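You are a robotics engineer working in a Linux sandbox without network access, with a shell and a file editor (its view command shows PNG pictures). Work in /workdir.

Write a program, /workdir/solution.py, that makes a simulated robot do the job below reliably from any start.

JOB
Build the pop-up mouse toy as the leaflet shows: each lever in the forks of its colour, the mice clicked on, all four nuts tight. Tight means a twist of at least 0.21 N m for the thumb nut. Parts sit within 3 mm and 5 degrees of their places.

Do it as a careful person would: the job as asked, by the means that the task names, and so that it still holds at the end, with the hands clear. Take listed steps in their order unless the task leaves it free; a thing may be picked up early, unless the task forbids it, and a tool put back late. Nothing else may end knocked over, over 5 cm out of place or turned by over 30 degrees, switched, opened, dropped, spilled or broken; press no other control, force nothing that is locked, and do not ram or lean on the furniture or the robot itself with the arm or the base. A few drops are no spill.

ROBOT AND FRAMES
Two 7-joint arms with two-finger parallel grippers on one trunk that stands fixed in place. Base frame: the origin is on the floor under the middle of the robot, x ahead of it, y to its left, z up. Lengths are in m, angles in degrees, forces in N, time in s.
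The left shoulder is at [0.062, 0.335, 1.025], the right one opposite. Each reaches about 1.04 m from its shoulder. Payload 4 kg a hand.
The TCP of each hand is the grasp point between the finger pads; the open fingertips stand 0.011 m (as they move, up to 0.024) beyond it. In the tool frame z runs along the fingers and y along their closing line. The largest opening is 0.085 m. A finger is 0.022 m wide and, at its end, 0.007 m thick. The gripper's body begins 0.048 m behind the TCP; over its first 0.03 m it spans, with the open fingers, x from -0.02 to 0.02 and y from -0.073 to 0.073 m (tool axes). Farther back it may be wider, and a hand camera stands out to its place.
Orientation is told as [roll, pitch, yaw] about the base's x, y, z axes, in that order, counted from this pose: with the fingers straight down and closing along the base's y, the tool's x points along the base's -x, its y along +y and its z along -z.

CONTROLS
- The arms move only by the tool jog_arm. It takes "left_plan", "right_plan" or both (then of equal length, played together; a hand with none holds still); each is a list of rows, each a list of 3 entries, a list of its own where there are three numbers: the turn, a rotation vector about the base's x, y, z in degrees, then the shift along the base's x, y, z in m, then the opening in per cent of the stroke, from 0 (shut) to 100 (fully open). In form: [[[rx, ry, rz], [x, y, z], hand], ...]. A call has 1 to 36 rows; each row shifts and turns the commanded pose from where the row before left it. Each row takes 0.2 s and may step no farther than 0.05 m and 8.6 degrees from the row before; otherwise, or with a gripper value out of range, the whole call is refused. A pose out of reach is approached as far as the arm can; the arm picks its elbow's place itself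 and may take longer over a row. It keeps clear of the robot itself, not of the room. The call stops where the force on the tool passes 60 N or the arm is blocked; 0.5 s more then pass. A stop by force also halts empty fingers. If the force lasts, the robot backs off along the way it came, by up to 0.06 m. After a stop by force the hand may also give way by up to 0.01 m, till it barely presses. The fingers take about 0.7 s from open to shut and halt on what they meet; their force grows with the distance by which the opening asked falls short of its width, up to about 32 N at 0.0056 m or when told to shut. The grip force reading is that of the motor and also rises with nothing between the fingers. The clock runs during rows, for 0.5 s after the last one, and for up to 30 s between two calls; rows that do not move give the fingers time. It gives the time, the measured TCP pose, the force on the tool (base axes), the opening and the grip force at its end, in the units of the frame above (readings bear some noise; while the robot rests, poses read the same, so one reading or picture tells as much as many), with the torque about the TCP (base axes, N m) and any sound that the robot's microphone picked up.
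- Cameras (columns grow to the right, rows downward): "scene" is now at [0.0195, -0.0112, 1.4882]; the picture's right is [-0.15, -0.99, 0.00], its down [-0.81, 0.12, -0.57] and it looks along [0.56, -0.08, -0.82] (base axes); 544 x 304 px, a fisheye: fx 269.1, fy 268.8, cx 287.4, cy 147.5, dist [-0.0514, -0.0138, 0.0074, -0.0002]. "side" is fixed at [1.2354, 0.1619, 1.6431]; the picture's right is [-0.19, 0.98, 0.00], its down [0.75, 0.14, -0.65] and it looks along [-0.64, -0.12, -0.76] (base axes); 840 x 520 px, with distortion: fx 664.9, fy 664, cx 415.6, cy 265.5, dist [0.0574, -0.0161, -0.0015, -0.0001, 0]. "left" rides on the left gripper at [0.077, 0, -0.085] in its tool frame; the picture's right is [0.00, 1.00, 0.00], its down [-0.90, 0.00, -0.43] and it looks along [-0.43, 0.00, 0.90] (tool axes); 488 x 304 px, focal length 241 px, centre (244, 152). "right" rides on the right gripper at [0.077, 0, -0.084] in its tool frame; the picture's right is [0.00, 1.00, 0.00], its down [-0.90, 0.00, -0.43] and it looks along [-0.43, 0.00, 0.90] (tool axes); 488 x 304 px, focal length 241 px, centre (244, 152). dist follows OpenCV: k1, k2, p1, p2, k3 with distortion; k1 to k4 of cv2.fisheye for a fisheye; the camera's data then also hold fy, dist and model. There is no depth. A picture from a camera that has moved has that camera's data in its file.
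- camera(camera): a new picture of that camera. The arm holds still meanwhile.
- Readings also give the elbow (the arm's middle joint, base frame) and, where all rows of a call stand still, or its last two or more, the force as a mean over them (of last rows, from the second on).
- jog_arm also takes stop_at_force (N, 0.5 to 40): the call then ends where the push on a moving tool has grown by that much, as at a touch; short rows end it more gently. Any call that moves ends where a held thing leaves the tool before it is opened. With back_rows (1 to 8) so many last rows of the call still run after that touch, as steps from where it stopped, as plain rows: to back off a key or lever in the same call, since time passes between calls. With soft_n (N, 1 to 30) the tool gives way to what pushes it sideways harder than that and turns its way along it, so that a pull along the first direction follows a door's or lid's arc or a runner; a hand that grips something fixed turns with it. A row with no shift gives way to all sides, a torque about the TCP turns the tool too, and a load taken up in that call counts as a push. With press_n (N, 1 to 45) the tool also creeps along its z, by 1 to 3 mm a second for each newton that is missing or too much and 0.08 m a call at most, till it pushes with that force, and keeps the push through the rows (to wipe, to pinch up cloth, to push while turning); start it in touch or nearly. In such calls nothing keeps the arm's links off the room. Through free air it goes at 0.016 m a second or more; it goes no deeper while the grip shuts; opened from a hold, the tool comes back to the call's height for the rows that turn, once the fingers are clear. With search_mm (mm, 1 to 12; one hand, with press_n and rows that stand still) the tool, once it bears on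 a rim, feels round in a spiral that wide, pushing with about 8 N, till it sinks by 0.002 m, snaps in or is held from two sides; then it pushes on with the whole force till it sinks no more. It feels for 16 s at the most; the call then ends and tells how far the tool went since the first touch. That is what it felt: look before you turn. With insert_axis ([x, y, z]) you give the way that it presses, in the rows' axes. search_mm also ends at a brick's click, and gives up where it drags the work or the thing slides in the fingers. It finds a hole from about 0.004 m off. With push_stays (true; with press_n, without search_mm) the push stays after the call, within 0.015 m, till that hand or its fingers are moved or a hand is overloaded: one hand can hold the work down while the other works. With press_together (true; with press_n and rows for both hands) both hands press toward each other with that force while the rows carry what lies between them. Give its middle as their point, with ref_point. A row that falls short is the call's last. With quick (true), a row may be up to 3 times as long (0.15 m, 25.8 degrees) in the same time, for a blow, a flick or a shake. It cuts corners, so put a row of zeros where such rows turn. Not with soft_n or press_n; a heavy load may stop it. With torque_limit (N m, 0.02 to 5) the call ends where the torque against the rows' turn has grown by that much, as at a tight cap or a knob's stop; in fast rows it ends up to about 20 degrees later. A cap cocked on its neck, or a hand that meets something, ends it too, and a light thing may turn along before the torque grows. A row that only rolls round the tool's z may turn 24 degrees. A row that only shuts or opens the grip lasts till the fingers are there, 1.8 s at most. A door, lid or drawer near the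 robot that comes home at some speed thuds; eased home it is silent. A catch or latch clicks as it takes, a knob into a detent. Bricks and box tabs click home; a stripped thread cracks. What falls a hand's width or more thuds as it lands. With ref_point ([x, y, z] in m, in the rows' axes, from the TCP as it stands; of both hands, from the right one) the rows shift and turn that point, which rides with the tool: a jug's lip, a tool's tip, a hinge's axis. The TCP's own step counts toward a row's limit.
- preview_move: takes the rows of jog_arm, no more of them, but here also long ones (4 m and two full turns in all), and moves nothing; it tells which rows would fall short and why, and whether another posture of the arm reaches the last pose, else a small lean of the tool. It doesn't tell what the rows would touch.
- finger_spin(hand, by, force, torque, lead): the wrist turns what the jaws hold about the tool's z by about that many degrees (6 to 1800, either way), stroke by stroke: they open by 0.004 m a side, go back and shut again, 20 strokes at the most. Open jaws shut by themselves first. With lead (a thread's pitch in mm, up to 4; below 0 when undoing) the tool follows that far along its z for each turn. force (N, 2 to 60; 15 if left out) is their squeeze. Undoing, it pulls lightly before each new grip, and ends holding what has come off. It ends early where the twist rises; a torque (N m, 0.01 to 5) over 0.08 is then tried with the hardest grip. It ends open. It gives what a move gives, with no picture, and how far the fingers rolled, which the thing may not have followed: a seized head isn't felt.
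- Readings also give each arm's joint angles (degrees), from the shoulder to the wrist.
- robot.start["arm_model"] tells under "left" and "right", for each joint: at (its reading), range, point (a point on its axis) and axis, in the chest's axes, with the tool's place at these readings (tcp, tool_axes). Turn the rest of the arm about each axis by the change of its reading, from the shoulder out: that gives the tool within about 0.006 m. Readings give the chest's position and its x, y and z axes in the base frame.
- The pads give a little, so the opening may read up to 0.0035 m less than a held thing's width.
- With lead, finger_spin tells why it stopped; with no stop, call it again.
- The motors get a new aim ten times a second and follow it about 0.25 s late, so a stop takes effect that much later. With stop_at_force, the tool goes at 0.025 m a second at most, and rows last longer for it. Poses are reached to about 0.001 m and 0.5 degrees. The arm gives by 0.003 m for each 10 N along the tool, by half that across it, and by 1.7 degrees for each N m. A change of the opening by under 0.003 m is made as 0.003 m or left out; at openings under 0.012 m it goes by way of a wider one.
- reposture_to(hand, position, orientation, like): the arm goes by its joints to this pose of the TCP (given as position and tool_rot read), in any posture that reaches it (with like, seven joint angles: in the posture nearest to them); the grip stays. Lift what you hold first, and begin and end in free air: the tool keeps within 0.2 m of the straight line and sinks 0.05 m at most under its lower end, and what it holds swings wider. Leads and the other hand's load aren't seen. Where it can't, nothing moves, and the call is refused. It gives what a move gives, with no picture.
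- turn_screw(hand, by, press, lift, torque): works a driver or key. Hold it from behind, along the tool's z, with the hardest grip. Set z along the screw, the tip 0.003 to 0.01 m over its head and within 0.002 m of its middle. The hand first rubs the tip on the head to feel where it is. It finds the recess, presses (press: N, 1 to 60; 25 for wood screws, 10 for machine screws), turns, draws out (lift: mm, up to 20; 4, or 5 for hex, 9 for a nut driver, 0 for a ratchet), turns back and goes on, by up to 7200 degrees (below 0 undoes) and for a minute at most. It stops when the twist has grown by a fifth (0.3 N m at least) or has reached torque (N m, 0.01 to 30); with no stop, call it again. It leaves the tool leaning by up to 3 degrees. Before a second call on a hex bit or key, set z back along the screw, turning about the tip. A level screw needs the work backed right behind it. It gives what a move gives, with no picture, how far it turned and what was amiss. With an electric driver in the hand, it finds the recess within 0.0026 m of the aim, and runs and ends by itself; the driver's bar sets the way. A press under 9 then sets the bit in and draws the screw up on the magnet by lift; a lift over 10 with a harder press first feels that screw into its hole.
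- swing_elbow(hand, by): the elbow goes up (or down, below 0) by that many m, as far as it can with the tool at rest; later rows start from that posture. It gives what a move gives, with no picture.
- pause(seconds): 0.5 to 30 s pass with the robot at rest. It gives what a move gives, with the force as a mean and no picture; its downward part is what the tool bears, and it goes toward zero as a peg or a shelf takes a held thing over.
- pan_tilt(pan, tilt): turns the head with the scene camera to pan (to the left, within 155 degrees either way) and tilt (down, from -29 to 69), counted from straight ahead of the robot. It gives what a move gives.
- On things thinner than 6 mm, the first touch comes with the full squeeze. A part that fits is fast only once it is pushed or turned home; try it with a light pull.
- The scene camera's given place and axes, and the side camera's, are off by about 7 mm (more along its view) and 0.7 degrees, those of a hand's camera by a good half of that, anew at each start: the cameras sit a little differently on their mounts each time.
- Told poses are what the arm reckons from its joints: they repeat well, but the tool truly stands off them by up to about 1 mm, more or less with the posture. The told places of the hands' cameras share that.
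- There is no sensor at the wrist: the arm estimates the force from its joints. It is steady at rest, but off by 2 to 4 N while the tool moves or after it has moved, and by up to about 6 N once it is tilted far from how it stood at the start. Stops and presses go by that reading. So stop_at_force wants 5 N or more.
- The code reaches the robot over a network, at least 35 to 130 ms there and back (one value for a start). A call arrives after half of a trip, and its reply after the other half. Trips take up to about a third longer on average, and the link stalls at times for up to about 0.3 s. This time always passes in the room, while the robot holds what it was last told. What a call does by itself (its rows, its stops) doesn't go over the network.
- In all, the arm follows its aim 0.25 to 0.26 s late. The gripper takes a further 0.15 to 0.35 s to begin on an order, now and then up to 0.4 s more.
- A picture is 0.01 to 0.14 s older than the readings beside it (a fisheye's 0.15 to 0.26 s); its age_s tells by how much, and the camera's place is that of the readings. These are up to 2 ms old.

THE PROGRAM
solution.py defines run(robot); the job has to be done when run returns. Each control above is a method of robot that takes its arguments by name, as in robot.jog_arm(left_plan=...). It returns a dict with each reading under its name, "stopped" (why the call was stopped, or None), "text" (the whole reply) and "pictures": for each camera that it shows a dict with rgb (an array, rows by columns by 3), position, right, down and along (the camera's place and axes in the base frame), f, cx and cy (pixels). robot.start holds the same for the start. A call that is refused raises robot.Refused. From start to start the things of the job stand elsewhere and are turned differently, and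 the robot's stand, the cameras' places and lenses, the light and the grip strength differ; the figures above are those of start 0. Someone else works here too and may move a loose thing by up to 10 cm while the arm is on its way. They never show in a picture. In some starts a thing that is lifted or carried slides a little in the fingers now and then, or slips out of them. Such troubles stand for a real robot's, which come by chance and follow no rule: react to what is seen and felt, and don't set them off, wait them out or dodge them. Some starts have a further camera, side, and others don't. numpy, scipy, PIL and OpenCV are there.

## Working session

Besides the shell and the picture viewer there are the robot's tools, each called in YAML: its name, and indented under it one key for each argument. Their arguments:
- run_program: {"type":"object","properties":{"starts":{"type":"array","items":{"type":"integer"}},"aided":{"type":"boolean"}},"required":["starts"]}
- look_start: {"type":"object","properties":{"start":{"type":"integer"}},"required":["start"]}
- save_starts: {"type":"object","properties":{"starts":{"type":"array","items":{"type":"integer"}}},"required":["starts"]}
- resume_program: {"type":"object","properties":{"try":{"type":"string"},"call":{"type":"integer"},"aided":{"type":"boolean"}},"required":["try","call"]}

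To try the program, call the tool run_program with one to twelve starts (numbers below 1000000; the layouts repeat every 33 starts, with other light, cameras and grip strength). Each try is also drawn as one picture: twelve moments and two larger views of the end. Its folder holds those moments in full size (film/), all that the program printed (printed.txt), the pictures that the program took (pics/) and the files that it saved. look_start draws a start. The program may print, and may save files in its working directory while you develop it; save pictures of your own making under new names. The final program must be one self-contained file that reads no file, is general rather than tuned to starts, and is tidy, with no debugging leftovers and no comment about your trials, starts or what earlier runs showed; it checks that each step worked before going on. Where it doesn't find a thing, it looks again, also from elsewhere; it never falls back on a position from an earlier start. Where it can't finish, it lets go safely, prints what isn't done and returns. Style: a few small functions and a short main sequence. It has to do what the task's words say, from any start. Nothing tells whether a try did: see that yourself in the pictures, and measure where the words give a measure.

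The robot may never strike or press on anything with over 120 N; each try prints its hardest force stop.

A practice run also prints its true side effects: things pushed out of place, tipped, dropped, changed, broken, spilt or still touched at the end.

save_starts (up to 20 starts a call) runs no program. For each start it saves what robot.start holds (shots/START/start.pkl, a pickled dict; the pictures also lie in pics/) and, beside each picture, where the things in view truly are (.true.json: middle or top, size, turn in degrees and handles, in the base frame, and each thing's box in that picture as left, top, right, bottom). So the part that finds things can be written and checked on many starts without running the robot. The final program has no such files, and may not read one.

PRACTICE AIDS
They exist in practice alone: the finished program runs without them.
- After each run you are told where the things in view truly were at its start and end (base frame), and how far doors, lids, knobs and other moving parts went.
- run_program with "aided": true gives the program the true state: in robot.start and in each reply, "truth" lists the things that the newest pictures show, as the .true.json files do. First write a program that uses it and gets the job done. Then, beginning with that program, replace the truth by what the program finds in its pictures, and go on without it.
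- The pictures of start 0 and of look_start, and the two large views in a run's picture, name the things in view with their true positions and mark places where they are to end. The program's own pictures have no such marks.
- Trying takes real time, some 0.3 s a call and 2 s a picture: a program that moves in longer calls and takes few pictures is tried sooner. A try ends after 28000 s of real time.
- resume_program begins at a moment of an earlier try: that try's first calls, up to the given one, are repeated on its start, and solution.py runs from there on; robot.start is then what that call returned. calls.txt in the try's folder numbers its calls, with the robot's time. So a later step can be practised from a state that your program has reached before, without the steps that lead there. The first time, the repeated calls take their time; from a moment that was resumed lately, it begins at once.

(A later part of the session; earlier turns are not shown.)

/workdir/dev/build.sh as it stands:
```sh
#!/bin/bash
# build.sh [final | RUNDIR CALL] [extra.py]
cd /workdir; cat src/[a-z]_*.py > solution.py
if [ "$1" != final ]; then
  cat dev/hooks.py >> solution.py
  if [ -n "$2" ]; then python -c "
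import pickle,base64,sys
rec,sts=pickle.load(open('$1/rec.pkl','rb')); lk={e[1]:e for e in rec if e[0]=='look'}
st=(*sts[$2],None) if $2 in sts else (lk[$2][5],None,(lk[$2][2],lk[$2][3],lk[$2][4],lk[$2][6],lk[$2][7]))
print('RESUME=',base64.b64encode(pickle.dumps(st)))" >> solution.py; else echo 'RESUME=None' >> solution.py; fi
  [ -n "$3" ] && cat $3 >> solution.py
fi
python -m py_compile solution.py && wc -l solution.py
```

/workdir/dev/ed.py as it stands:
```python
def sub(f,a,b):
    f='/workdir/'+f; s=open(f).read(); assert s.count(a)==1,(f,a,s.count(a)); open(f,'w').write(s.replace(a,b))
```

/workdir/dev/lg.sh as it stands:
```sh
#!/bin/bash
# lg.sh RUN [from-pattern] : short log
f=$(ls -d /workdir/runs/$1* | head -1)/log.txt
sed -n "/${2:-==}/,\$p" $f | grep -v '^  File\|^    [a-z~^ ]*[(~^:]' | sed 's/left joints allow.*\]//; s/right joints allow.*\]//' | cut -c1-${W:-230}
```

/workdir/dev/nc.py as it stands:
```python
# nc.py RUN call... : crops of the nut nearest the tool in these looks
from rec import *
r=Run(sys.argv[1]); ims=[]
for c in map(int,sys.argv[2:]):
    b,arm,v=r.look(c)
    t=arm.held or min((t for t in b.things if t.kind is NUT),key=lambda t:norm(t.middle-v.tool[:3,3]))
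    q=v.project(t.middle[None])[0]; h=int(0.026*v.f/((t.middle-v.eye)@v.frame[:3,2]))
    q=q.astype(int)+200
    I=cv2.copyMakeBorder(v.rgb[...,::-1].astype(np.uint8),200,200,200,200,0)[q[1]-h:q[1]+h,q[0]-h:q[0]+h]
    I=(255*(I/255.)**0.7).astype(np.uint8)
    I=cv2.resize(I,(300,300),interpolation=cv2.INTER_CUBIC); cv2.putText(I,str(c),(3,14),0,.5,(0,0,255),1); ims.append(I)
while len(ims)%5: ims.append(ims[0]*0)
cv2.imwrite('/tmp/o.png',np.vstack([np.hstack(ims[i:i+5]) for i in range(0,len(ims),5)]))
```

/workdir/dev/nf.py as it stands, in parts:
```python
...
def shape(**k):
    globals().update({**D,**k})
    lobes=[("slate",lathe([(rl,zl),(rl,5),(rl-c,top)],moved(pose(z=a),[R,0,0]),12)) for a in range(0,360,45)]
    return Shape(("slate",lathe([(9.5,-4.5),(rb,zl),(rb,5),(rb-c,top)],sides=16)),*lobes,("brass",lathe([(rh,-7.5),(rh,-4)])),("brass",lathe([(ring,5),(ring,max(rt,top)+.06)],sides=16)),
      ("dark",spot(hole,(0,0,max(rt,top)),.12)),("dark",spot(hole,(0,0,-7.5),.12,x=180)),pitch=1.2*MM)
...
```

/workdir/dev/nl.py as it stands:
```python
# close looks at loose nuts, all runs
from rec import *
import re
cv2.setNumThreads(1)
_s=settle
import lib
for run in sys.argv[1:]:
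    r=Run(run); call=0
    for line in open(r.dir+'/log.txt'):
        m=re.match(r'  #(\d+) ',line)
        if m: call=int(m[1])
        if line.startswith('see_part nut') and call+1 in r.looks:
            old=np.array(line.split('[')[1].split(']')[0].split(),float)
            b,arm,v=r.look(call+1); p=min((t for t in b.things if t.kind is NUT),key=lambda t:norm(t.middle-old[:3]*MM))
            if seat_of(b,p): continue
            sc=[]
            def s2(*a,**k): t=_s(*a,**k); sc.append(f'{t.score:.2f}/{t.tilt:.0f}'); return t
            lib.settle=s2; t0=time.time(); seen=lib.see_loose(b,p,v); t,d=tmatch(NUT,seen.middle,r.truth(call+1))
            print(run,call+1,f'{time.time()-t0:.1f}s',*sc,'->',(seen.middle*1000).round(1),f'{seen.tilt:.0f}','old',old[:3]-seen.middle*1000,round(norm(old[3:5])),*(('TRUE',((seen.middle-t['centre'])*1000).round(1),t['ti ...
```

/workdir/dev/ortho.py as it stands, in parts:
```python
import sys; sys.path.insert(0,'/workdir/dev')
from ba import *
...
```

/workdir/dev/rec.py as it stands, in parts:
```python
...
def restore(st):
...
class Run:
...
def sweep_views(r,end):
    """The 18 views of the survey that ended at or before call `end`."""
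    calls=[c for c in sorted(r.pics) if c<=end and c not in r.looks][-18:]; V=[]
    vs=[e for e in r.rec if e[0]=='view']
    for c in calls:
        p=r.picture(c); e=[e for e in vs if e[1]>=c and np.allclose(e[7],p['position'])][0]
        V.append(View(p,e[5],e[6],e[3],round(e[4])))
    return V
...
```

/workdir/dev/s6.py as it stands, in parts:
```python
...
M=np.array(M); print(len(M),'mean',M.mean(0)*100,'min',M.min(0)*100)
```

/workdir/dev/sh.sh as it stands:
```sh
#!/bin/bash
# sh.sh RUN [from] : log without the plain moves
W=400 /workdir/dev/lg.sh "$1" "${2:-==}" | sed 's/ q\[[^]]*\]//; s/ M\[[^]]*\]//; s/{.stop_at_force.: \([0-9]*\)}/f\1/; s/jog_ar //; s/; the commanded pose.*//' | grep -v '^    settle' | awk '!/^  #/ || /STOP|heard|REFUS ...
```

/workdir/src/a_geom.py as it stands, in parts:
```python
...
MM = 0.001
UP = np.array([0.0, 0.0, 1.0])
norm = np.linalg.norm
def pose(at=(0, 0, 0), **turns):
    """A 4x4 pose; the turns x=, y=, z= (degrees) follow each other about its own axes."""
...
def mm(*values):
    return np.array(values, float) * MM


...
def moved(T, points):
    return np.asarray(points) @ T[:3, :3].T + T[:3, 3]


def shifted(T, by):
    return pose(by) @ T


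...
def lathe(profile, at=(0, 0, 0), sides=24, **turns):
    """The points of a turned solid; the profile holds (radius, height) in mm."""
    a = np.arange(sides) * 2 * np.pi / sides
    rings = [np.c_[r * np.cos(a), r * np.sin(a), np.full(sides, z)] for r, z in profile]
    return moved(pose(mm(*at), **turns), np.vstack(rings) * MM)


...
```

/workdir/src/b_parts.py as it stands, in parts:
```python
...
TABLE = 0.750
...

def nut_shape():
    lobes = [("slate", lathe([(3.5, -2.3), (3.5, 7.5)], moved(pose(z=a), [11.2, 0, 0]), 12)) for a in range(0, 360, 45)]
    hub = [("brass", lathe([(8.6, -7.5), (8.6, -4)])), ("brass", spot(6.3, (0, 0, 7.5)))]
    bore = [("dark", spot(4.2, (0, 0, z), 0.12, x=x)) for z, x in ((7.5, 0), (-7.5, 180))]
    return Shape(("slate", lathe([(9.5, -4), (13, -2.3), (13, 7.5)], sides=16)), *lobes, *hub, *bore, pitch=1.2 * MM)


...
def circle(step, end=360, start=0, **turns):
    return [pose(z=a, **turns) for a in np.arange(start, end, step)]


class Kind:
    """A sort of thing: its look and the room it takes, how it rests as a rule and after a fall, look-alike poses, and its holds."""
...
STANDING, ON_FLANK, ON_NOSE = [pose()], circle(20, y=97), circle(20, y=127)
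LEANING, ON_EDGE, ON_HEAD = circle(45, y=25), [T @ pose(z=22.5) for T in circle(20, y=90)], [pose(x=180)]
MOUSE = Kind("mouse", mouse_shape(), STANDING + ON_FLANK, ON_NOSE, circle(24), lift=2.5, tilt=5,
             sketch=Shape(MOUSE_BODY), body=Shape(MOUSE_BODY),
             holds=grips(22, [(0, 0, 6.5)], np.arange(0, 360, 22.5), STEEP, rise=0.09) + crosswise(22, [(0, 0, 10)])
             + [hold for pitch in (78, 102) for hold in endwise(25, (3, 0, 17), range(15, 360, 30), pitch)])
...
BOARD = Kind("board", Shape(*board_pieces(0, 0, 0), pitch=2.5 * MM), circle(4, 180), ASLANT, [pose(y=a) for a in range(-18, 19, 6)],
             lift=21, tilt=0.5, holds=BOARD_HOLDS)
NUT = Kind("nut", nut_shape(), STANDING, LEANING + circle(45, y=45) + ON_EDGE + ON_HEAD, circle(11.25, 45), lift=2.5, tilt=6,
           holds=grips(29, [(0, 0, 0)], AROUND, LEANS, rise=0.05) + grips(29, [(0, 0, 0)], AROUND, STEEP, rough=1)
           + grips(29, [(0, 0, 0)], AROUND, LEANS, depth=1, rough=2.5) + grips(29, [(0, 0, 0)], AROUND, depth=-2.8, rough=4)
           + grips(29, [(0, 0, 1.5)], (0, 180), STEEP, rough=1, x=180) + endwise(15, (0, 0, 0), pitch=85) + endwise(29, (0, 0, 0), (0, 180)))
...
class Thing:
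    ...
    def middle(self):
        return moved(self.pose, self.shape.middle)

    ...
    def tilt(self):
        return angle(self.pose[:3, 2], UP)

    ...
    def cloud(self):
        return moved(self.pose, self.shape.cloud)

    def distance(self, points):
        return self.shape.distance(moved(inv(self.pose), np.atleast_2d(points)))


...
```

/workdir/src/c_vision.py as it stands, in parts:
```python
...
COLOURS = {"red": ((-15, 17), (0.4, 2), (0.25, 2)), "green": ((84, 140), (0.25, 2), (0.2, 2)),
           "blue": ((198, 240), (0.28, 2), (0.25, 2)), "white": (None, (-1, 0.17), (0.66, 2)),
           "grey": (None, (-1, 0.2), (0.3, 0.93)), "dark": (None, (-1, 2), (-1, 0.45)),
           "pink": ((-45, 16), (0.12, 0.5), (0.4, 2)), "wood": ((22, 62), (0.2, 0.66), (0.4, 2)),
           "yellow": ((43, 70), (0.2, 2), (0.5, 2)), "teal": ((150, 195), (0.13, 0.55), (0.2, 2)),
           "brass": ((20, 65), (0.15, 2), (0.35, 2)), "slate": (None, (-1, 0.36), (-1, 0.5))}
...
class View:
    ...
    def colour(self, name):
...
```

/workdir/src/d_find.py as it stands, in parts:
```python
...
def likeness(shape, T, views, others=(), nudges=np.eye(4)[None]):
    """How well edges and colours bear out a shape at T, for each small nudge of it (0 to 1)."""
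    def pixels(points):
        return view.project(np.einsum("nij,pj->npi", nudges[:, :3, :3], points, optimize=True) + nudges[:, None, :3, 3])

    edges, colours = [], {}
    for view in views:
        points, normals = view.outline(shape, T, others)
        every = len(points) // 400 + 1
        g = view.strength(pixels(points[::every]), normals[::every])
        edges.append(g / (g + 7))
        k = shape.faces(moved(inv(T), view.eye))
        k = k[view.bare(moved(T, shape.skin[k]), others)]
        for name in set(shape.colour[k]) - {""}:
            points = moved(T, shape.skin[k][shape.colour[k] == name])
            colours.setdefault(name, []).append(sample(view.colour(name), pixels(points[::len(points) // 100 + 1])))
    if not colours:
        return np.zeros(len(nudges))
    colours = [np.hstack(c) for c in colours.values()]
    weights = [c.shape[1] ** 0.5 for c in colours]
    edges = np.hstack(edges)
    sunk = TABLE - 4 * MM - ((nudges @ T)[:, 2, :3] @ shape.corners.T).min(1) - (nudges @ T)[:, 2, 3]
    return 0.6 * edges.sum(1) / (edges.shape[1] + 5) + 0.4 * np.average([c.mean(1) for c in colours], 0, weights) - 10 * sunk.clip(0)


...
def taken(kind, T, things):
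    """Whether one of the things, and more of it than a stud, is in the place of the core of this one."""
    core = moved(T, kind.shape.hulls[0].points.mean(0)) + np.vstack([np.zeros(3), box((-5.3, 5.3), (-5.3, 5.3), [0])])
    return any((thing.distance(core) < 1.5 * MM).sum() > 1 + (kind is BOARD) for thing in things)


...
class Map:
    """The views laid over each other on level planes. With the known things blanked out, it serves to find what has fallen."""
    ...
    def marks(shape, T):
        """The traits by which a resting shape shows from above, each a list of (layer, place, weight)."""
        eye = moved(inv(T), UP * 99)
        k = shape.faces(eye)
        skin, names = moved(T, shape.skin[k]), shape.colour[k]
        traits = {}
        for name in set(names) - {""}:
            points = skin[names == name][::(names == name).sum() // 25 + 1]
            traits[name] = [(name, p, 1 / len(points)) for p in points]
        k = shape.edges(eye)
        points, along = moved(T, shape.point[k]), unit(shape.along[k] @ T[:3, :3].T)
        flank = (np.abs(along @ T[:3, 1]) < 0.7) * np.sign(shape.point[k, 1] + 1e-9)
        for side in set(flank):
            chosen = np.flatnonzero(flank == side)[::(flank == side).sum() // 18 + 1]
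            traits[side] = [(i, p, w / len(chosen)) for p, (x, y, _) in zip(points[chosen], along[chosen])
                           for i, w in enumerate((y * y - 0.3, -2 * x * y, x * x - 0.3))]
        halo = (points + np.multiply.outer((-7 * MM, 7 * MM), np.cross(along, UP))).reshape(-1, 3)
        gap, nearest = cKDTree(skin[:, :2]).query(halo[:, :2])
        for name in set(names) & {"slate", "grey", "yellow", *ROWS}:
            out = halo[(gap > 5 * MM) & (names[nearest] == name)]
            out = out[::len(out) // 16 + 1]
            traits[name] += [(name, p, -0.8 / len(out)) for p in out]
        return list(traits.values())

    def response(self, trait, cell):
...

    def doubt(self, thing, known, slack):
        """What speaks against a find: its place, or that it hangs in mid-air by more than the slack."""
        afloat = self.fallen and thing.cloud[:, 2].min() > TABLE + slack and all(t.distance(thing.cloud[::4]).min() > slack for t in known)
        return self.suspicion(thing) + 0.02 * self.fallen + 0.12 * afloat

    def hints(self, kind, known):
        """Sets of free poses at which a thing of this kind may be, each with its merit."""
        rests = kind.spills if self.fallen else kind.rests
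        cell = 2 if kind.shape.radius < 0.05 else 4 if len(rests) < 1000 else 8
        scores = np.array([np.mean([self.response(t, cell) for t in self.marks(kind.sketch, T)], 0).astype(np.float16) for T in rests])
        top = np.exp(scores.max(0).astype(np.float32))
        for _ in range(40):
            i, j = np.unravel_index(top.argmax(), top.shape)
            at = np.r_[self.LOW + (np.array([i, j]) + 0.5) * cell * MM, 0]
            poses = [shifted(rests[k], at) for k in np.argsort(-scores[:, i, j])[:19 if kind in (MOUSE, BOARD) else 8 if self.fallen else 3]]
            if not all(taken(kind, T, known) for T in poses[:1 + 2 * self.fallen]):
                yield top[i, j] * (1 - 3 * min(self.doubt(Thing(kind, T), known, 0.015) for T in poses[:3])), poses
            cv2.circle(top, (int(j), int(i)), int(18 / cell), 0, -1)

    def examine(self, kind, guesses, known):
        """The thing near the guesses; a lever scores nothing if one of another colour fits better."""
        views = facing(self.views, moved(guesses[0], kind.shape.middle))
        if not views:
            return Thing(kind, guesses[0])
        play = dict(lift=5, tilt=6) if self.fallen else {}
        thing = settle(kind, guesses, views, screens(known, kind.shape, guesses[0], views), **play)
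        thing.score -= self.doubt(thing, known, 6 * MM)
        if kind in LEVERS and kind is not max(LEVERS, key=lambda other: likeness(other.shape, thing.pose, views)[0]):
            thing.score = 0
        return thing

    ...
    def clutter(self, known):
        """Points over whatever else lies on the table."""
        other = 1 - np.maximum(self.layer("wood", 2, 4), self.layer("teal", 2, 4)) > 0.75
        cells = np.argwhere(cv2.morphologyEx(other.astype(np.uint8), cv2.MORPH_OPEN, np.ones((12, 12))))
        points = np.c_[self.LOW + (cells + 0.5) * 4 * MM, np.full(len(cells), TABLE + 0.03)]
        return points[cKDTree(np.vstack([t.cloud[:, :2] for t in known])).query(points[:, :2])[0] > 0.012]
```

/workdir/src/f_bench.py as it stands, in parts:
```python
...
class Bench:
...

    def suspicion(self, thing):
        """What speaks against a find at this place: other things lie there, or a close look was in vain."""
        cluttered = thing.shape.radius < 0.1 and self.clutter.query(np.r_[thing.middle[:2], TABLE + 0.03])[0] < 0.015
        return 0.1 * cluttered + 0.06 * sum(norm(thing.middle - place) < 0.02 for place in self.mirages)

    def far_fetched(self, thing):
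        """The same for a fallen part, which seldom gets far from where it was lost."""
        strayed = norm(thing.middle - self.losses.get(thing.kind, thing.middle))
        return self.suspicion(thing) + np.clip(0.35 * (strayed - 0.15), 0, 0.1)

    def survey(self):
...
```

```bash
cd /workdir; python - <<'E'
import sys; sys.path.insert(0,'/workdir/dev')
from ed import sub
sub('src/d_find.py','''set(shape.colour[k]) - {""}''','''set(shape.colour[k]) & set(COLOURS)''')
sub('src/d_find.py','''set(names) - {""}''','''set(names) & set(COLOURS)''')
E
cd dev; export OMP_NUM_THREADS=1 OPENBLAS_NUM_THREADS=1; cat > n8.py <<'E'
from rec import *
r=Run('026_start178'); kind=NUT; p=mm(617,-154,833)
for call in (776,964):
    b=restore(r.states[call][0]); V=sweep_views(r,call); b.loose=[]; b.clutter=cKDTree(r.states[call][1]); b.losses[NUT]=p; M=Map(V,b.far_fetched,b.things)
    H=list(M.hints(kind,b.things)); print([(round(float(m),2),(P[0][:3,3]*1000).round().astype(int).tolist()) for m,P in H])
    i,j=((p[:2]-M.LOW)/.002).astype(int); o=[]
    for T in kind.spills:
        if T[2,3]>.82:
            R_=np.array([M.response(t,2)[i-3:i+4,j-3:j+4] for t in M.marks(kind.sketch,T)]).reshape(-1,49); k=R_.mean(0).argmax(); o.append((np.exp(R_[:,k].mean()),tilt(T),np.exp(R_[:,k])))
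    for x in sorted(o,key=lambda x:-x[0])[:3]: print(x)
E
python n8.py
```

```text
[(0.17, [599, 493, 772]), (0.22, [859, -241, 788]), (0.08, [495, -643, 772]), (0.16, [515, 495, 772]), (0.15, [737, -641, 761]), (0.15, [619, 501, 761]), (0.07, [529, 509, 836]), (0.07, [503, -617, 808]), (0.15, [581, 487, 772]), (0.15, [657, 491, 761]), (0.07, [701, 511, 836]), (0.15, [593, 511, 761]), (0.07, [689, -621, 788]), (0.07, [847, 509, 836]), (0.08, [681, -639, 761]), (0.15, [741, -623, 788]), (0.15, [497, 493, 761]), (0.15, [757, 507, 836]), (0.06, [445, 291, 836]), (0.06, [651, -609, 808]), (0.06, [509, -599, 836]), (0.2, [651, -339, 761]), (0.15, [773, 495, 772]), (0.06, [819, 511, 836]), (0.19, [835, -217, 836]), (0.14, [685, 501, 808]), (0.06, [479, -595, 836]), (0.06, [665, -621, 788]), (0.06, [639, -623, 790]), (0.14, [889, 499, 772]), (0.06, [655, -591, 836]), (0.14, [545, 485, 761]), (0.06, [407, -573, 808]), (0.14, [407, -603, 778]), (0.14, [637, 511, 836]), (0.06, [665, 509, 836]), (0.06, [681, -591, 836]), (0.14, [701, 491, 761]), (0.08, [445, 149, 836])]
(np.float32(0.17401862), np.float64(25.000000000245752), array([0.15, 0.48, 0.51, 0.11, 0.1 , 0.07], dtype=float32))
(np.float32(0.1639243), np.float64(25.00000000024577), array([0.18, 0.46, 0.52, 0.11, 0.07, 0.06], dtype=float32))
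(np.float32(0.15712993), np.float64(179.99988540334746), array([0.14, 0.21, 0.36, 0.12, 0.11, 0.11], dtype=float32))
[(0.17, [599, 493, 772]), (0.09, [497, -635, 772]), (0.07, [503, -615, 808]), (0.16, [515, 495, 772]), (0.07, [627, 501, 808]), (0.07, [505, -593, 836]), (0.07, [529, 509, 836]), (0.08, [485, -649, 761]), (0.08, [685, -631, 772]), (0.07, [539, -607, 808]), (0.15, [647, 491, 761]), (0.15, [581, 487, 772]), (0.07, [479, -595, 836]), (0.15, [591, 511, 761]), (0.15, [489, 493, 761]), (0.15, [731, -641, 761]), (0.06, [521, -623, 788]), (0.14, [409, -599, 761]), (0.06, [697, -609, 808]), (0.14, [503, 509, 836]), (0.06, [525, -589, 836]), (0.14, [609, 517, 788]), (0.06, [701, 511, 836]), (0.14, [545, 483, 761]), (0.06, [653, -609, 808]), (0.1, [441, -385, 836]), (-0.0, [541, -625, 788]), (0.06, [655, -589, 836]), (0.06, [639, -621, 788]), (0.08, [551, -643, 761]), (0.06, [407, -573, 808]), (0.14, [683, 509, 836]), (0.07, [531, -641, 763]), (0.06, [711, -623, 788]), (0.14, [845, 509, 836]), (0.14, [887, 499, 772]), (0.06, [687, -591, 836]), (-0.0, [617, -621, 788]), (0.14, [645, 509, 836])]
(np.float32(0.16957244), np.float64(25.000000000245752), array([0.15, 0.49, 0.57, 0.11, 0.11, 0.05], dtype=float32))
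(np.float32(0.15566105), np.float64(25.00000000024577), array([0.2 , 0.47, 0.46, 0.1 , 0.06, 0.05], dtype=float32))
(np.float32(0.15338808), np.float64(0.00011459665254114654), array([0.12, 0.28, 0.3 , 0.15, 0.06, 0.14], dtype=float32))
```

```bash
cd /workdir; python - <<'E'
import sys; sys.path.insert(0,'/workdir/dev')
from ed import sub
sub('src/f_bench.py','''    def suspicion(self, thing):
        """What speaks against a find at this place: other things lie there, or a close look was in vain."""
        cluttered = thing.shape.radius < 0.1 and self.clutter.query(np.r_[thing.middle[:2], TABLE + 0.03])[0] < 0.015
        return 0.1 * cluttered + 0.06 * sum(norm(thing.middle - place) < 0.02 for place in self.mirages)

    def far_fetched(self, thing):
        """The same for a fallen part, which seldom gets far from where it was lost."""
        strayed = norm(thing.middle - self.losses.get(thing.kind, thing.middle))
        return self.suspicion(thing) + np.clip(0.35 * (strayed - 0.15), 0, 0.1)
''','''    def suspicion(self, kind, places):
        """What speaks against a find at these places: other things lie there, or a close look was in vain."""
        cluttered = self.clutter.query(places * [1, 1, 0] + UP * (TABLE + 0.03), distance_upper_bound=0.015)[0] < 1
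        in_vain = sum(norm((places - place)[..., :2], axis=-1) < 0.02 for place in self.mirages)
        return 0.1 * cluttered * (kind.shape.radius < 0.1) + 0.06 * in_vain

    def far_fetched(self, kind, places):
        """The same for a fallen part, which seldom gets far from where it was lost."""
        strayed = norm((places - self.losses.get(kind, places))[..., :2], axis=-1)
        return self.suspicion(kind, places) + np.clip(0.35 * (strayed - 0.12), 0, 0.1)
''')
sub('src/d_find.py','''    def doubt(self, thing, known, slack):
        """What speaks against a find: its place, or that it hangs in mid-air by more than the slack."""
        afloat = self.fallen and thing.cloud[:, 2].min() > TABLE + slack and all(t.distance(thing.cloud[::4]).min() > slack for t in known)
        return self.suspicion(thing) + 0.02 * self.fallen + 0.12 * afloat
''','''    def afloat(self, thing, known, slack):
        """Whether a find hangs in mid-air by more than the slack."""
        return self.fallen and thing.cloud[:, 2].min() > TABLE + slack and all(t.distance(thing.cloud[::4]).min() > slack for t in known)
''')
sub('src/d_find.py','''        top = np.exp(scores.max(0).astype(np.float32))
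        for _ in range(40):
            i, j = np.unravel_index(top.argmax(), top.shape)
            at = np.r_[self.LOW + (np.array([i, j]) + 0.5) * cell * MM, 0]
            poses = [shifted(rests[k], at) for k in np.argsort(-scores[:, i, j])[:19 if kind in (MOUSE, BOARD) else 8 if self.fallen else 3]]
            if not all(taken(kind, T, known) for T in poses[:1 + 2 * self.fallen]):
                yield top[i, j] * (1 - 3 * min(self.doubt(Thing(kind, T), known, 0.015) for T in poses[:3])), poses
''','''        places = np.insert(self.LOW + (np.dstack(np.indices(scores.shape[1:])) + 0.5) * cell * MM, 2, 0, axis=2)
        top = np.exp(scores.max(0) - 5 * self.suspicion(kind, places)).astype(np.float32)
        for _ in range(40):
            i, j = np.unravel_index(top.argmax(), top.shape)
            poses = [shifted(rests[k], places[i, j]) for k in np.argsort(-scores[:, i, j])[:19 if kind in (MOUSE, BOARD) else 8 if self.fallen else 3]]
            if not all(taken(kind, T, known) for T in poses[:1 + 2 * self.fallen]):
                yield top[i, j] * (1 - 0.4 * all(self.afloat(Thing(kind, T), known, 0.015) for T in poses[:3])), poses
''')
sub('src/d_find.py','''        thing.score -= self.doubt(thing, known, 6 * MM)
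''','''        thing.score -= self.suspicion(kind, thing.middle) + 0.02 * self.fallen + 0.12 * self.afloat(thing, known, 6 * MM)
''')
sub('src/b_parts.py','''def nut_shape():
    lobes = [("slate", lathe([(3.5, -2.3), (3.5, 7.5)], moved(pose(z=a), [11.2, 0, 0]), 12)) for a in range(0, 360, 45)]
''','''def nut_shape(radius, lobes=()):
    lobes = [("slate", lathe([(3.5, -2.3), (3.5, 7.5)], moved(turn, [11.2, 0, 0]), 12)) for turn in lobes]
''')
sub('src/b_parts.py','''(13, -2.3), (13, 7.5)]''','''(radius, -2.3), (radius, 7.5)]''')
sub('src/b_parts.py','''NUT = Kind("nut", nut_shape(), STANDING, LEANING + circle(45, y=45) + ON_EDGE + ON_HEAD, circle(11.25, 45), lift=2.5, tilt=6,
''','''NUT = Kind("nut", nut_shape(13, circle(45)), STANDING, LEANING + circle(45, y=45) + ON_EDGE + ON_HEAD, circle(11.25, 45),
           lift=2.5, tilt=6, sketch=nut_shape(14),
''')
E
cd dev; export OMP_NUM_THREADS=1 OPENBLAS_NUM_THREADS=1; python n8.py | cut -c1-330;  timeout 500 python q7.py 021_start141 021_start142 021_start143 021_start144 021_start154 021_start155 023_start145 023_start146 023_start147 023_start148
```

```text
[(0.21, [861, -243, 788]), (0.2, [611, -159, 810]), (0.2, [609, -257, 761]), (0.18, [557, -63, 790]), (0.18, [655, -335, 772]), (0.18, [639, -65, 836]), (0.18, [557, -173, 788]), (0.11, [667, -261, 836]), (0.18, [633, -213, 814]), (0.18, [545, -27, 761]), (0.18, [629, -41, 808]), (0.17, [627, -109, 836]), (0.17, [409, -89, 761])
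(np.float32(0.17844506), np.float64(45.00000000011462), array([0.18, 0.61, 0.44, 0.17, 0.06, 0.07], dtype=float32))
(np.float32(0.17822759), np.float64(25.000000000245752), array([0.14, 0.48, 0.51, 0.15, 0.07, 0.09], dtype=float32))
(np.float32(0.15740913), np.float64(45.000000000114596), array([0.1 , 0.31, 0.6 , 0.17, 0.09, 0.06], dtype=float32))
[(0.2, [611, -159, 810]), (0.19, [609, -257, 761]), (0.19, [557, -65, 790]), (0.18, [655, -335, 772]), (0.18, [589, -31, 836]), (0.11, [445, -181, 836]), (0.18, [633, -213, 814]), (0.18, [557, -173, 788]), (0.17, [635, -105, 838]), (0.1, [445, -201, 836]), (0.17, [609, -209, 810]), (0.1, [667, -261, 836]), (0.17, [571, -201, 836
(np.float32(0.17962082), np.float64(25.000000000245752), array([0.13, 0.49, 0.46, 0.14, 0.08, 0.1 ], dtype=float32))
(np.float32(0.17483355), np.float64(45.00000000011462), array([0.14, 0.59, 0.41, 0.19, 0.06, 0.08], dtype=float32))
(np.float32(0.16253637), np.float64(45.000000000114596), array([0.11, 0.32, 0.58, 0.18, 0.09, 0.06], dtype=float32))
021_start141 50s 17 [0.69, 0.77, 0.68] boa 0.85; red 0.77; gre 0.76; blu 0.80; whi 0.76; nut 0.74; nut 0.72 !66mm !z-7 !t3/24; nut 0.72 t27; nut 0.70 !171mm !t5/24; spa 0.78; spa 0.77; spa 0.74; spa 0.69; mou 0.69 t86; mou 0.67 !t82/90; mou 0.62; mou 0.60 t92
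021_start142 48s 17 [0.69, 0.77, 0.7] boa 0.88; red 0.76; gre 0.76; blu 0.80; whi 0.72; nut 0.67 !252mm !t2/21; nut 0.66 t23; nut 0.65; nut 0.65 !83mm; spa 0.75; spa 0.73; spa 0.70; spa 0.64; mou 0.69 t87; mou 0.66 !z-5 !t96/103; mou 0.61; mou 0.59 t98
021_start143 49s 17 [0.66, 0.77, 0.71] boa 0.93; red 0.77; gre 0.79; blu 0.80 t17; whi 0.74; nut 0.76 !100mm !t22/0; nut 0.76 t24; nut 0.75 !65mm !t2/22; nut 0.67; spa 0.80; spa 0.80; spa 0.78; spa 0.77; mou 0.65; mou 0.64 t89; mou 0.63 t101; mou 0.62 t88
021_start144 52s 17 [0.63, 0.79, 0.67] boa 0.91; red 0.73; gre 0.75; blu 0.66; whi 0.71; nut 0.70 !74mm !z-5; nut 0.67; nut 0.67 !278mm !z-5; nut 0.66; spa 0.74; spa 0.72; spa 0.70; spa 0.69; mou 0.63 t86; mou 0.62; mou 0.58 t100; mou 0.57 !t94/103
021_start154 49s 17 [0.73, 0.73, 0.69] boa 0.90; red 0.77; gre 0.73; blu 0.76; whi 0.73; nut 0.78; nut 0.78 t24; nut 0.77 !210mm !t1/25; nut 0.72 !245mm !t2/25; spa 0.82; spa 0.80; spa 0.77; spa 0.76; mou 0.67 t99; mou 0.62 t99; mou 0.61; mou 0.60 t99
021_start155 50s 17 [0.63, 0.77, 0.68] boa 0.92; red 0.75; gre 0.73; blu 0.70; whi 0.70; nut 0.76 !117mm; nut 0.76; nut 0.74; nut 0.72 !167mm !z5; spa 0.78; spa 0.75; spa 0.72; spa 0.70; mou 0.63 t100; mou 0.63 t91; mou 0.57; mou 0.57 t101
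023_start145 52s 17 [0.67, 0.7, 0.71] boa 0.92; red 0.67; gre 0.66; blu 0.67; whi 0.66; nut 0.75; nut 0.73 !201mm; nut 0.68; nut 0.66 !125mm !t32/0; spa 0.76; spa 0.72; spa 0.71; spa 0.64; mou 0.63 t82; mou 0.56 t99; mou 0.53 t100; mou 0.53
023_start146 49s 17 [0.54, 0.75, 0.68] boa 0.94; red 0.76; gre 0.74; blu 0.77; whi 0.73; nut 0.77 !71mm; nut 0.75 !142mm !z-5; nut 0.74; nut 0.74 t24; spa 0.80; spa 0.78; spa 0.78; spa 0.77; mou 0.66 t102; mou 0.65 !t96/103; mou 0.63; mou 0.62 t101
023_start147 48s 17 [0.66, 0.73, 0.64] boa 0.91; red 0.73; gre 0.68; blu 0.67 t12; whi 0.72; nut 0.74 !213mm !t24/0; nut 0.74; nut 0.72 !167mm; nut 0.70; spa 0.79; spa 0.78; spa 0.72; spa 0.69; mou 0.63 t98; mou 0.58 t104; mou 0.58 t101; mou 0.53
```

```bash
cd /workdir; dev/build.sh runs/021_start154 546
```

```text
1841 solution.py
```

resume_program:
  try: "021_start154"
  call: 546
  aided: true

```text
start 154: the program ran to its end; ended at 1962 s after 114 calls; force stops 0; side effects: none; picture: runs/027_start154/film.png
truly, at the start (base frame, m): toy base middle [0.7, 0.11, 0.795], turned -90.0 degrees; red paddle lever middle [0.704, 0.383, 0.78], turned -90.0 degrees; green paddle lever middle [0.696, 0.539, 0.779], turned 94.0 degrees; blue paddle lever middle [0.615, 0.29, 0.779], turned -62.0 degrees; white paddle lever middle [0.704, 0.447, 0.78], turned -90.0 degrees; wooden spacer middle [0.58, 0.076, 0.778], turned -16.0 degrees; wooden spacer middle [0.64, -0.163, 0.783], turned -90.0 degrees; wooden spacer middle [0.64, -0.227, 0.783], turned -90.0 degrees; wooden spacer middle [0.521, -0.368, 0.778], turned -50.0 degrees; cheese board middle [0.735, -0.195, 0.775], turned -90.0 degrees; mouse head middle [0.522, 0.608, 0.76], turned 103.0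 degrees; mouse head middle [0.57, 0.447, 0.768], turned -90.0 degrees; mouse head middle [0.499, 0.213, 0.76], turned 121.0 degrees; mouse head middle [0.586, 0.525, 0.765], turned 1.0 degrees; thumb nut middle [0.482, -0.015, 0.757], turned -10.0 degrees; thumb nut middle [0.815, -0.24, 0.76], turned 154.0 degrees
truly, at the end (base frame, m): toy base middle [0.626, 0.108, 0.795], turned -89.0 degrees; red paddle lever middle [0.592, 0.176, 0.795], turned -91.0 degrees; green paddle lever middle [0.592, 0.131, 0.795], turned -89.0 degrees; blue paddle lever middle [0.592, 0.084, 0.795], turned -89.0 degrees; white paddle lever middle [0.592, 0.039, 0.795], turned -89.0 degrees; wooden spacer middle [0.675, 0.212, 0.792], turned -142.0 degrees; wooden spacer middle [0.677, 0.004, 0.792], turned -28.0 degrees; wooden spacer middle [0.607, 0.212, 0.792], turned -80.0 degrees; wooden spacer middle [0.609, 0.004, 0.792], turned -54.0 degrees; cheese board middle [0.642, 0.108, 0.824], turned -89.0 degrees; mouse head middle [0.648, 0.04, 0.815], turned -89.0 degrees; mouse head middle [0.647, 0.175, 0.815], turned -91.0 degrees; mouse head middle [0.648, 0.132, 0.815], turned -90.0 degrees; mouse head middle [0.648, 0.086, 0.814], turned -89.0 degrees; thumb nut middle [0.677, 0.004, 0.835], turned 97.0 degrees; thumb nut middle [0.609, 0.003, 0.835], turned 69.0 degrees
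Looking over the table again: the arm cannot hold the front right nut over its seat.
The toy is built.
```

```bash
cd /workdir/dev; A=1 W=220 ./sh.sh 027_start154 | grep -v "^  #\(5[89][0-9]\|6[0-2][0-9]\) " | head -150
```

```text
== make_room (state at call 547, t0)
== front right nut (state at call 547, t0)
- approach
plan 2.4s nut right w29 pick [716.5 -87.9 780.4 179.2 -3.0 69.1] lean 3 put [568.0 -116.0 785.2 180.0 0.0 -0.0] lean 0 final False
  #548 t1453 r 1  p[400.1 -559.3 1000.4] r[-0.2 -0.1 155.0] F[-0.3 0.6 -1.2] g85.3  
  #549 t1458 repost r   p[400.2 -560.4 1000.1] r[0.2 -0.1 155.2] F[-0.6 0.7 -0.9] g85.3  
  #550 t1462 r 18  p[716.4 -87.5 829.9] r[0.4 2.9 -111.2] F[-1.1 -0.1 -0.8] g85.3  
see_part nut [717.3 -87.4 762.8 179.4 -1.1 -65.6] d[0.0 -0.5 5.0][128.2 -120.7 0.6] err[0.3 -0.4 0.8] yaw-89.6 tilt 178.8/180
see_around 0.1s spacer tray d[0.5 -0.4 0.0][-0.0 0.1 -0.0]
plan 1.4s nut right w29 pick [717.8 -102.1 779.2 -179.9 -48.8 91.8] lean 49 put [680.0 -213.3 783.4 180.0 45.0 -90.0] lean 45 final False
plan 1.4s nut right w29 pick [717.8 -102.1 779.2 -179.9 -48.8 91.8] lean 49 put [680.0 -213.3 783.4 180.0 45.0 -90.0] lean 45 final False
  #552 t1467 r 10  p[717.7 -102.4 829.0] r[-0.3 48.9 -88.3] F[-1.4 1.7 0.7] g85.3  
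see_part nut [717.3 -87.6 762.7 -179.7 0.2 -66.6] d[0.1 -0.2 -0.2][1.6 -0.3 -0.9] err[0.3 -0.6 0.7] yaw-90.6 tilt 179.6/180
see_around 0.1s spacer tray d[0.3 0.0 -0.1][-0.1 -0.0 0.0]
plan 1.3s nut right w29 pick [717.5 -102.7 778.7 179.7 -50.3 91.2] lean 50 put [680.0 -213.3 783.4 180.0 45.0 -90.0] lean 45 final False
plan 1.3s nut right w29 pick [717.5 -102.7 778.7 179.7 -50.3 91.2] lean 50 put [680.0 -213.3 783.4 180.0 45.0 -90.0] lean 45 final False
- grip
  #554 t1471 r 4  p[717.2 -102.8 829.5] r[0.3 50.4 -88.9] F[-1.9 2.1 -0.9] g42.9  
  #555 t1472 r 2  p[717.5 -102.6 803.6] r[0.3 50.4 -88.9] F[-1.3 1.5 -0.5] g42.9  
  #556 t1474 r 8 f7 p[717.5 -102.2 778.8] r[0.2 50.4 -88.9] F[-1.2 2.6 0.0] g42.9  
  #557 t1476 r 3  p[717.4 -102.2 779.0] r[0.3 50.4 -88.9] F[-1.1 2.7 0.1] g28.9  
- set_down
  #558 t1482 r 27  p[679.5 -213.1 813.9] r[-0.1 -44.8 90.3] F[-1.0 -0.2 -1.0] g28.3  
  #559 t1485 r 12 f6 p[680.0 -213.5 783.5] r[-0.1 -44.8 89.8] F[-0.9 2.0 -0.6] g28.3  
- let_go
  #560 t1486 r 3  p[680.0 -213.5 783.5] r[-0.1 -44.8 89.8] F[-0.7 2.2 -0.5] g43.2  
  #561 t1488 r 4  p[679.8 -221.7 814.8] r[-0.1 -44.8 89.8] F[-1.3 -0.5 -1.8] g43.2  
- approach
plan 0.7s nut left w29 pick [680.2 -181.5 784.4 180.0 40.2 89.7] lean 40 put [665.1 -189.7 779.6 180.0 -40.0 -30.0] lean 40 final True
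plan 0.7s nut left w29 pick [680.2 -181.5 784.4 180.0 40.2 89.7] lean 40 put [665.1 -189.7 779.6 180.0 -40.0 -30.0] lean 40 final False
  #562 t1492 r 15  p[400.3 -560.1 1000.5] r[0.0 -0.3 155.3] F[-2.1 -0.8 -0.3] g43.2  
  #563 t1493 l 1  p[399.9 560.2 1000.1] r[0.0 0.0 -155.1] F[1.4 0.7 0.1] g85.3  
  #564 t1500 repost l   p[399.7 559.7 1000.2] r[-0.1 0.1 -154.8] F[0.8 -1.4 0.9] g85.3  
  #565 t1505 l 24  p[680.1 -181.2 833.0] r[0.2 -40.3 -90.5] F[1.3 -2.1 -1.0] g85.3  
see_part nut [680.8 -196.9 769.7 99.6 62.6 -172.8] d[0.7 -0.7 -0.2][-8.6 27.3 -1.0] err[0.8 -2.9 -0.3] yaw-81.8 tilt 94.4/90
see_around 0.1s spacer tray d[-1.2 -0.2 0.7][0.2 -0.3 0.1]
plan 0.7s nut left w29 pick [681.2 -180.0 781.7 -180.0 -49.4 -91.4] lean 49 put [676.0 -183.4 779.6 180.0 40.0 90.0] lean 40 final True
plan 0.7s nut left w29 pick [681.2 -180.0 781.7 -180.0 -49.4 -91.4] lean 49 put [676.0 -183.4 779.6 180.0 40.0 90.0] lean 40 final False
  #567 t1513 l 27  p[681.0 -180.0 831.9] r[-0.1 49.4 88.3] F[1.6 -1.6 1.6] g85.3  
see_part nut [680.7 -188.4 765.8 -19.6 23.3 -124.6] d[-0.1 8.5 -3.9][72.5 76.0 117.4] err[0.7 5.6 -4.2] yaw-33.6 tilt 30.1/90
see_around 0.1s spacer tray d[0.0 0.7 -0.8][0.2 0.1 -0.2]
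plan 0.5s nut right w29 pick [681.9 -198.2 782.7 -175.9 29.8 -74.5] lean 30 put [609.6 4.2 855.5 179.7 0.2 90.9] lean 0 final True
  #569 t1520 l 24  p[400.6 560.6 1000.7] r[0.0 -0.1 -154.9] F[0.2 -2.1 -1.9] g85.3  
  #570 t1524 r 15  p[681.5 -197.9 832.0] r[-4.1 -29.8 105.5] F[-1.1 1.9 -0.5] g85.3  
see_part nut [680.4 -188.7 766.3 -23.5 33.3 -115.0] d[-0.3 -0.3 0.5][10.5 -2.0 11.4] err[0.4 5.3 -3.7] yaw-24.0 tilt 40.0/90
see_around 0.1s spacer tray d[0.6 1.1 0.5][-0.3 0.0 0.0]
plan 0.4s nut right w29 pick [683.3 -200.9 781.3 179.0 40.0 -78.3] lean 40 put [609.6 4.2 855.5 179.7 0.2 90.9] lean 0 final True
- grip
  #572 t1527 r 5  p[683.6 -201.0 831.9] r[1.1 -40.1 101.5] F[-0.7 2.9 -0.3] g42.9  
  #573 t1528 r 2  p[683.5 -200.9 806.0] r[1.2 -40.2 101.5] F[-1.6 2.2 -0.3] g42.9  
  #574 t1530 r 8 f7 p[683.8 -201.3 781.5] r[1.1 -40.1 101.6] F[0.9 2.5 -0.2] g42.9  
  #575 t1531 r 3  p[683.8 -201.3 781.6] r[1.1 -40.1 101.6] F[1.1 2.7 -0.2] g29.6  
- line_up
  #576 t1537 r 26  p[609.7 4.5 894.0] r[0.4 0.1 -89.2] F[-1.0 0.6 -1.5] g29.6  
see_held [610.4 4.3 874.5 -0.3 -0.3 60.8] d[0.5 -0.3 0.1][-0.0 -0.0 0.0] score 0.44 err[0.4 -2.7 -5.5] yaw40.8 tilt 0.4/129
see_base [626.8 108.5 750.1 -0.0 -0.2 1.1] d[0.4 0.3 -0.0][0.2 0.1 0.2] err[0.7 0.5 0.1] yaw0.1 tilt 0.2/0
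see_stud d[-0.3 -0.3 0.0][0.0 0.0 0.0]
- lower
  #578 t1539 r 4  p[609.8 4.1 871.4] r[0.3 0.0 -88.7] F[-0.9 1.5 -1.9] g29.6  
  #579 t1542 r 15 f6 p[609.8 6.7 864.0] r[0.7 0.5 -88.6] F[2.0 4.1 -1.3] g29.6 STOP row 11 (right hand) touch 
over nut [0.1 2.6 9.0]
!! lower: Mishap the arm cannot hold the front right nut over its seat
!! build: Mishap the arm cannot hold the front right nut over its seat
- clear_hands
- set_down
- let_go
== survey
survey 33s leaflet 0.73 [901.3 151.2 755.0 0.1 -0.5 -13.3]; lever tray 0.77 [660.0 414.7 748.9 0.1 0.1 0.1]; spacer tray 0.78 [659.3 -195.2 749.1 0.0 0.0 0.0]; base 0.00 [626.5 108.2 750.2 -0.2 -0.3 0.9]; red lever 0.00 
== make_room (state at call 628, t1614)
== front right nut (state at call 628, t1614)
- approach
plan 0.9s nut left w29 pick [676.5 -179.6 781.0 180.0 -43.6 -80.5] lean 44 put [609.5 4.3 855.5 -179.7 -0.2 -89.1] lean 0 final True
see_part nut [678.8 -188.7 765.9 28.6 15.8 -23.1] d[-0.1 4.8 -1.4][40.7 -16.1 -146.0] err[0.8 6.3 -4.1] yaw67.9 tilt 32.4/90
see_around 0.1s spacer tray d[0.1 0.1 -0.2][0.2 0.0 -0.0]
plan 0.4s nut right w29 pick [679.4 -199.1 782.5 179.7 32.4 -87.3] lean 32 put [609.5 4.3 855.5 179.7 0.0 60.9] lean 0 final True
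  #631 t1656 l 23  p[399.5 560.3 1000.8] r[0.1 0.0 -155.0] F[2.3 -1.5 -0.5] g85.3  
  #632 t1656 r 1  p[400.4 -560.0 1000.4] r[0.1 -0.1 155.2] F[-1.0 0.5 -1.8] g85.3  
  #633 t1662 repost r   p[400.3 -560.1 1000.3] r[0.0 0.0 154.8] F[-1.7 2.6 -2.7] g85.3  
  #634 t1665 r 15  p[678.9 -198.8 831.6] r[0.4 -32.4 92.9] F[-2.5 1.7 0.6] g85.3  
see_part nut [679.0 -188.7 765.8 -12.2 28.5 -116.7] d[0.2 -0.0 -0.1][-1.7 42.7 -74.2] err[1.0 6.3 -4.2] yaw-25.7 tilt 30.8/90
see_around 0.1s spacer tray d[-0.1 1.1 0.5][-0.3 -0.1 0.0]
plan 0.5s nut right w29 pick [678.5 -198.7 782.7 176.3 30.6 -99.6] lean 31 put [609.5 4.3 855.5 179.7 0.0 60.9] lean 0 final True
- grip
  #636 t1668 r 5  p[678.4 -198.9 832.6] r[3.5 -30.7 80.5] F[-0.2 3.1 -0.3] g43.2  
  #637 t1669 r 2  p[679.8 -198.7 807.4] r[3.5 -30.7 80.5] F[-1.7 0.6 1.2] g43.2  
  #638 t1671 r 8 f7 p[678.9 -199.1 782.0] r[3.5 -30.7 80.5] F[-1.1 1.5 -1.5] g43.2  
  #639 t1673 r 3  p[678.8 -199.2 782.5] r[3.5 -30.7 80.4] F[-0.5 0.8 -1.9] g29.6  
- line_up
  #640 t1678 r 24  p[609.1 4.9 893.7] r[0.4 0.1 -119.0] F[-0.8 -0.2 -0.7] g29.6  
see_held [609.2 4.5 873.5 -0.3 -0.2 46.0] d[-0.0 -0.4 -0.6][0.0 0.0 -0.0] score 0.43 err[-0.8 -2.5 -6.5] yaw32.0 tilt 0.4/121
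see_base [626.6 108.5 750.3 -0.1 -0.2 1.1] d[0.1 0.2 0.1][0.0 0.1 0.3] err[0.4 0.6 0.3] yaw0.1 tilt 0.3/0
see_stud d[-0.2 -0.4 0.0][0.0 0.0 0.0]
- lower
  #642 t1680 r 4  p[610.1 4.5 872.6] r[0.3 0.0 -119.1] F[-1.1 1.0 -1.6] g29.6  
  #643 t1683 r 15 f6 p[610.3 6.1 864.7] r[0.4 0.6 -118.9] F[-0.1 3.4 -0.3] g29.6 STOP row 12 (right hand) touch 
over nut [0.2 1.7 8.5]
  #644 t1684 r 2  p[611.0 2.5 871.9] r[0.4 -0.7 -118.9] F[-0.4 0.7 -1.8] g29.6  
  #645 t1687 r 15 f6 p[611.7 4.0 864.0] r[0.4 -0.3 -118.8] F[-1.2 2.1 0.2] g29.1 STOP row 11 (right hand) touch 
over nut [1.6 -0.4 7.8]
- screw_home
  #646 t1750 finger r  {'by': 1800, 'lead': np.float64(1.25), 'torque': 0.36} p[610.2 3.3 863.6] r[-0.3 0.2 31.1] F[-0.5 1.3 -1.7] g43.2  fingers rolled: 930.0 | strokes: 6
over nut [-1.0 -1.1 7.4]
  #647 t1823 finger r  {'by': 1800, 'lead': np.float64(1.25), 'torque': 0.36} p[610.2 3.5 860.7] r[0.9 0.0 41.1] F[-1.3 2.6 -0.1] g42.4  fingers rolled: 890.0 | strokes: 6
over nut [-1.0 -0.9 4.5]
  #648 t1883 finger r  {'by': 1800, 'lead': np.float64(1.25), 'torque': 0.36} p[609.6 3.9 858.1] r[0.1 -0.1 40.6] F[-0.5 0.6 -1.7] g42.4  fingers rolled: 720.0 | strokes: 5
over nut [-1.6 -0.5 1.9]
  #649 t1884 r 2  p[609.5 3.9 858.1] r[0.1 -0.1 40.6] F[-0.5 0.8 -1.4] g28.1  
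  #650 t1947 finger r  {'by': 1800, 'lead': np.float64(1.25), 'torque': 0.36} p[609.2 3.1 856.4] r[-0.6 0.3 -158.1] F[-1.0 1.3 -2.9] g42.4 STOP the twist at the wrist rose to the torque asked for fingers rolled: 553.0 | 
over nut [-2.0 -1.3 0.2]
  #651 t1948 r 3  p[609.2 3.1 856.4] r[-0.6 0.3 -158.1] F[-0.8 1.1 -2.9] g42.4  
  #652 t1949 r 4  p[609.3 3.1 892.0] r[-0.6 0.3 -158.1] F[0.5 1.1 -2.3] g42.4  
  #653 t1951 r 4  p[608.8 3.2 906.3] r[-0.6 0.4 -158.1] F[-0.5 -0.6 -3.1] g84.8  
see_base [625.9 108.2 750.2 0.0 -0.0 0.9] d[2.0 1.0 -0.0][0.2 0.2 -0.2] err[-0.1 0.2 0.2] yaw-0.1 tilt 0.0/0
see_part nut [611.3 4.5 835.6 -0.2 -0.3 -21.2] d[3.6 1.4 -0.3][-0.0 -0.0 -22.3] err[2.3 1.5 0.6] yaw179.8 tilt 0.3/180
misfit front right nut [1.8 0.6 -0.1 -0.2 -0.3 -22.1] across 1.9 up -0.1 turn 0.3 fast True err[2.3 1.5 0.6] yaw179.8 tilt 0.3/180
inspect front right nut True
- clear_hands
  #655 t1954 r 3  p[608.8 3.1 906.4] r[-0.6 0.4 -158.1] F[-0.7 -0.3 -3.0] g84.8  
  #656 t1954 r 1  p[608.8 3.2 906.4] r[-0.6 0.4 -158.1] F[-0.4 -0.2 -3.1] g84.8  
  #657 t1958 repost r   p[399.4 -560.7 999.9] r[-0.2 0.1 154.9] F[-0.8 0.7 -3.4] g84.8  
  #658 t1959 l 3  p[399.7 560.0 1000.8] r[0.1 0.0 -155.0] F[0.7 -1.1 -1.7] g85.3  
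  #659 t1959 l 1  p[399.7 559.9 1000.7] r[0.1 0.0 -155.0] F[0.6 -1.1 -1.5] g85.3  
  #660 t1962 repost l   p[399.8 560.3 1000.4] r[0.0 0.0 -155.0] F[0.6 -1.8 -1.6] g85.3  
END t1962 calls 660 pics 28 cpu 54
```

```bash
cd /workdir/dev; export OMP_NUM_THREADS=1 OPENBLAS_NUM_THREADS=1; python nl.py 027_start154; python nc.py 027_start154 551 553 566 568 571 577 630 635 641 654
```

```text
027_start154 551 0.7s 0.60/2 0.60/1 0.62/2 0.73/179 -> [717.3 -87.4 762.8] 179 old [ 0.04  0.02 -0.01] 179 TRUE [ 0.3 -0.4  0.8] 180
027_start154 553 0.6s 0.75/180 0.67/8 0.69/12 0.75/180 -> [717.3 -87.6 762.7] 180 old [-0.02  0.04  0.04] 180 TRUE [ 0.3 -0.6  0.7] 180
027_start154 566 0.7s 0.73/94 0.59/19 0.59/19 0.42/178 -> [ 680.8 -196.9  769.7] 94 old [ 0.02 -0.01 -0.02] 118 TRUE [ 0.8 -2.9 -0.3] 90
027_start154 568 0.6s 0.53/96 0.49/12 0.50/30 0.41/163 -> [ 680.7 -188.4  765.8] 30 old [0.04 0.03 0.03] 30 TRUE [ 0.7  5.6 -4.2] 90
027_start154 571 0.6s 0.54/46 0.51/38 0.55/40 0.47/162 -> [ 680.4 -188.7  766.3] 40 old [ 0.04 -0.01  0.02] 41 TRUE [ 0.4  5.3 -3.7] 90
027_start154 630 0.6s 0.48/47 0.49/10 0.51/32 0.43/163 -> [ 678.8 -188.7  765.9] 32 old [ 0.03 -0.04 -0.04] 33 TRUE [ 0.8  6.3 -4.1] 90
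027_start154 635 0.7s 0.51/33 0.52/15 0.55/31 0.50/162 -> [ 679.  -188.7  765.8] 31 old [ 0.03 -0.02 -0.04] 31 TRUE [ 1.   6.3 -4.2] 90
```

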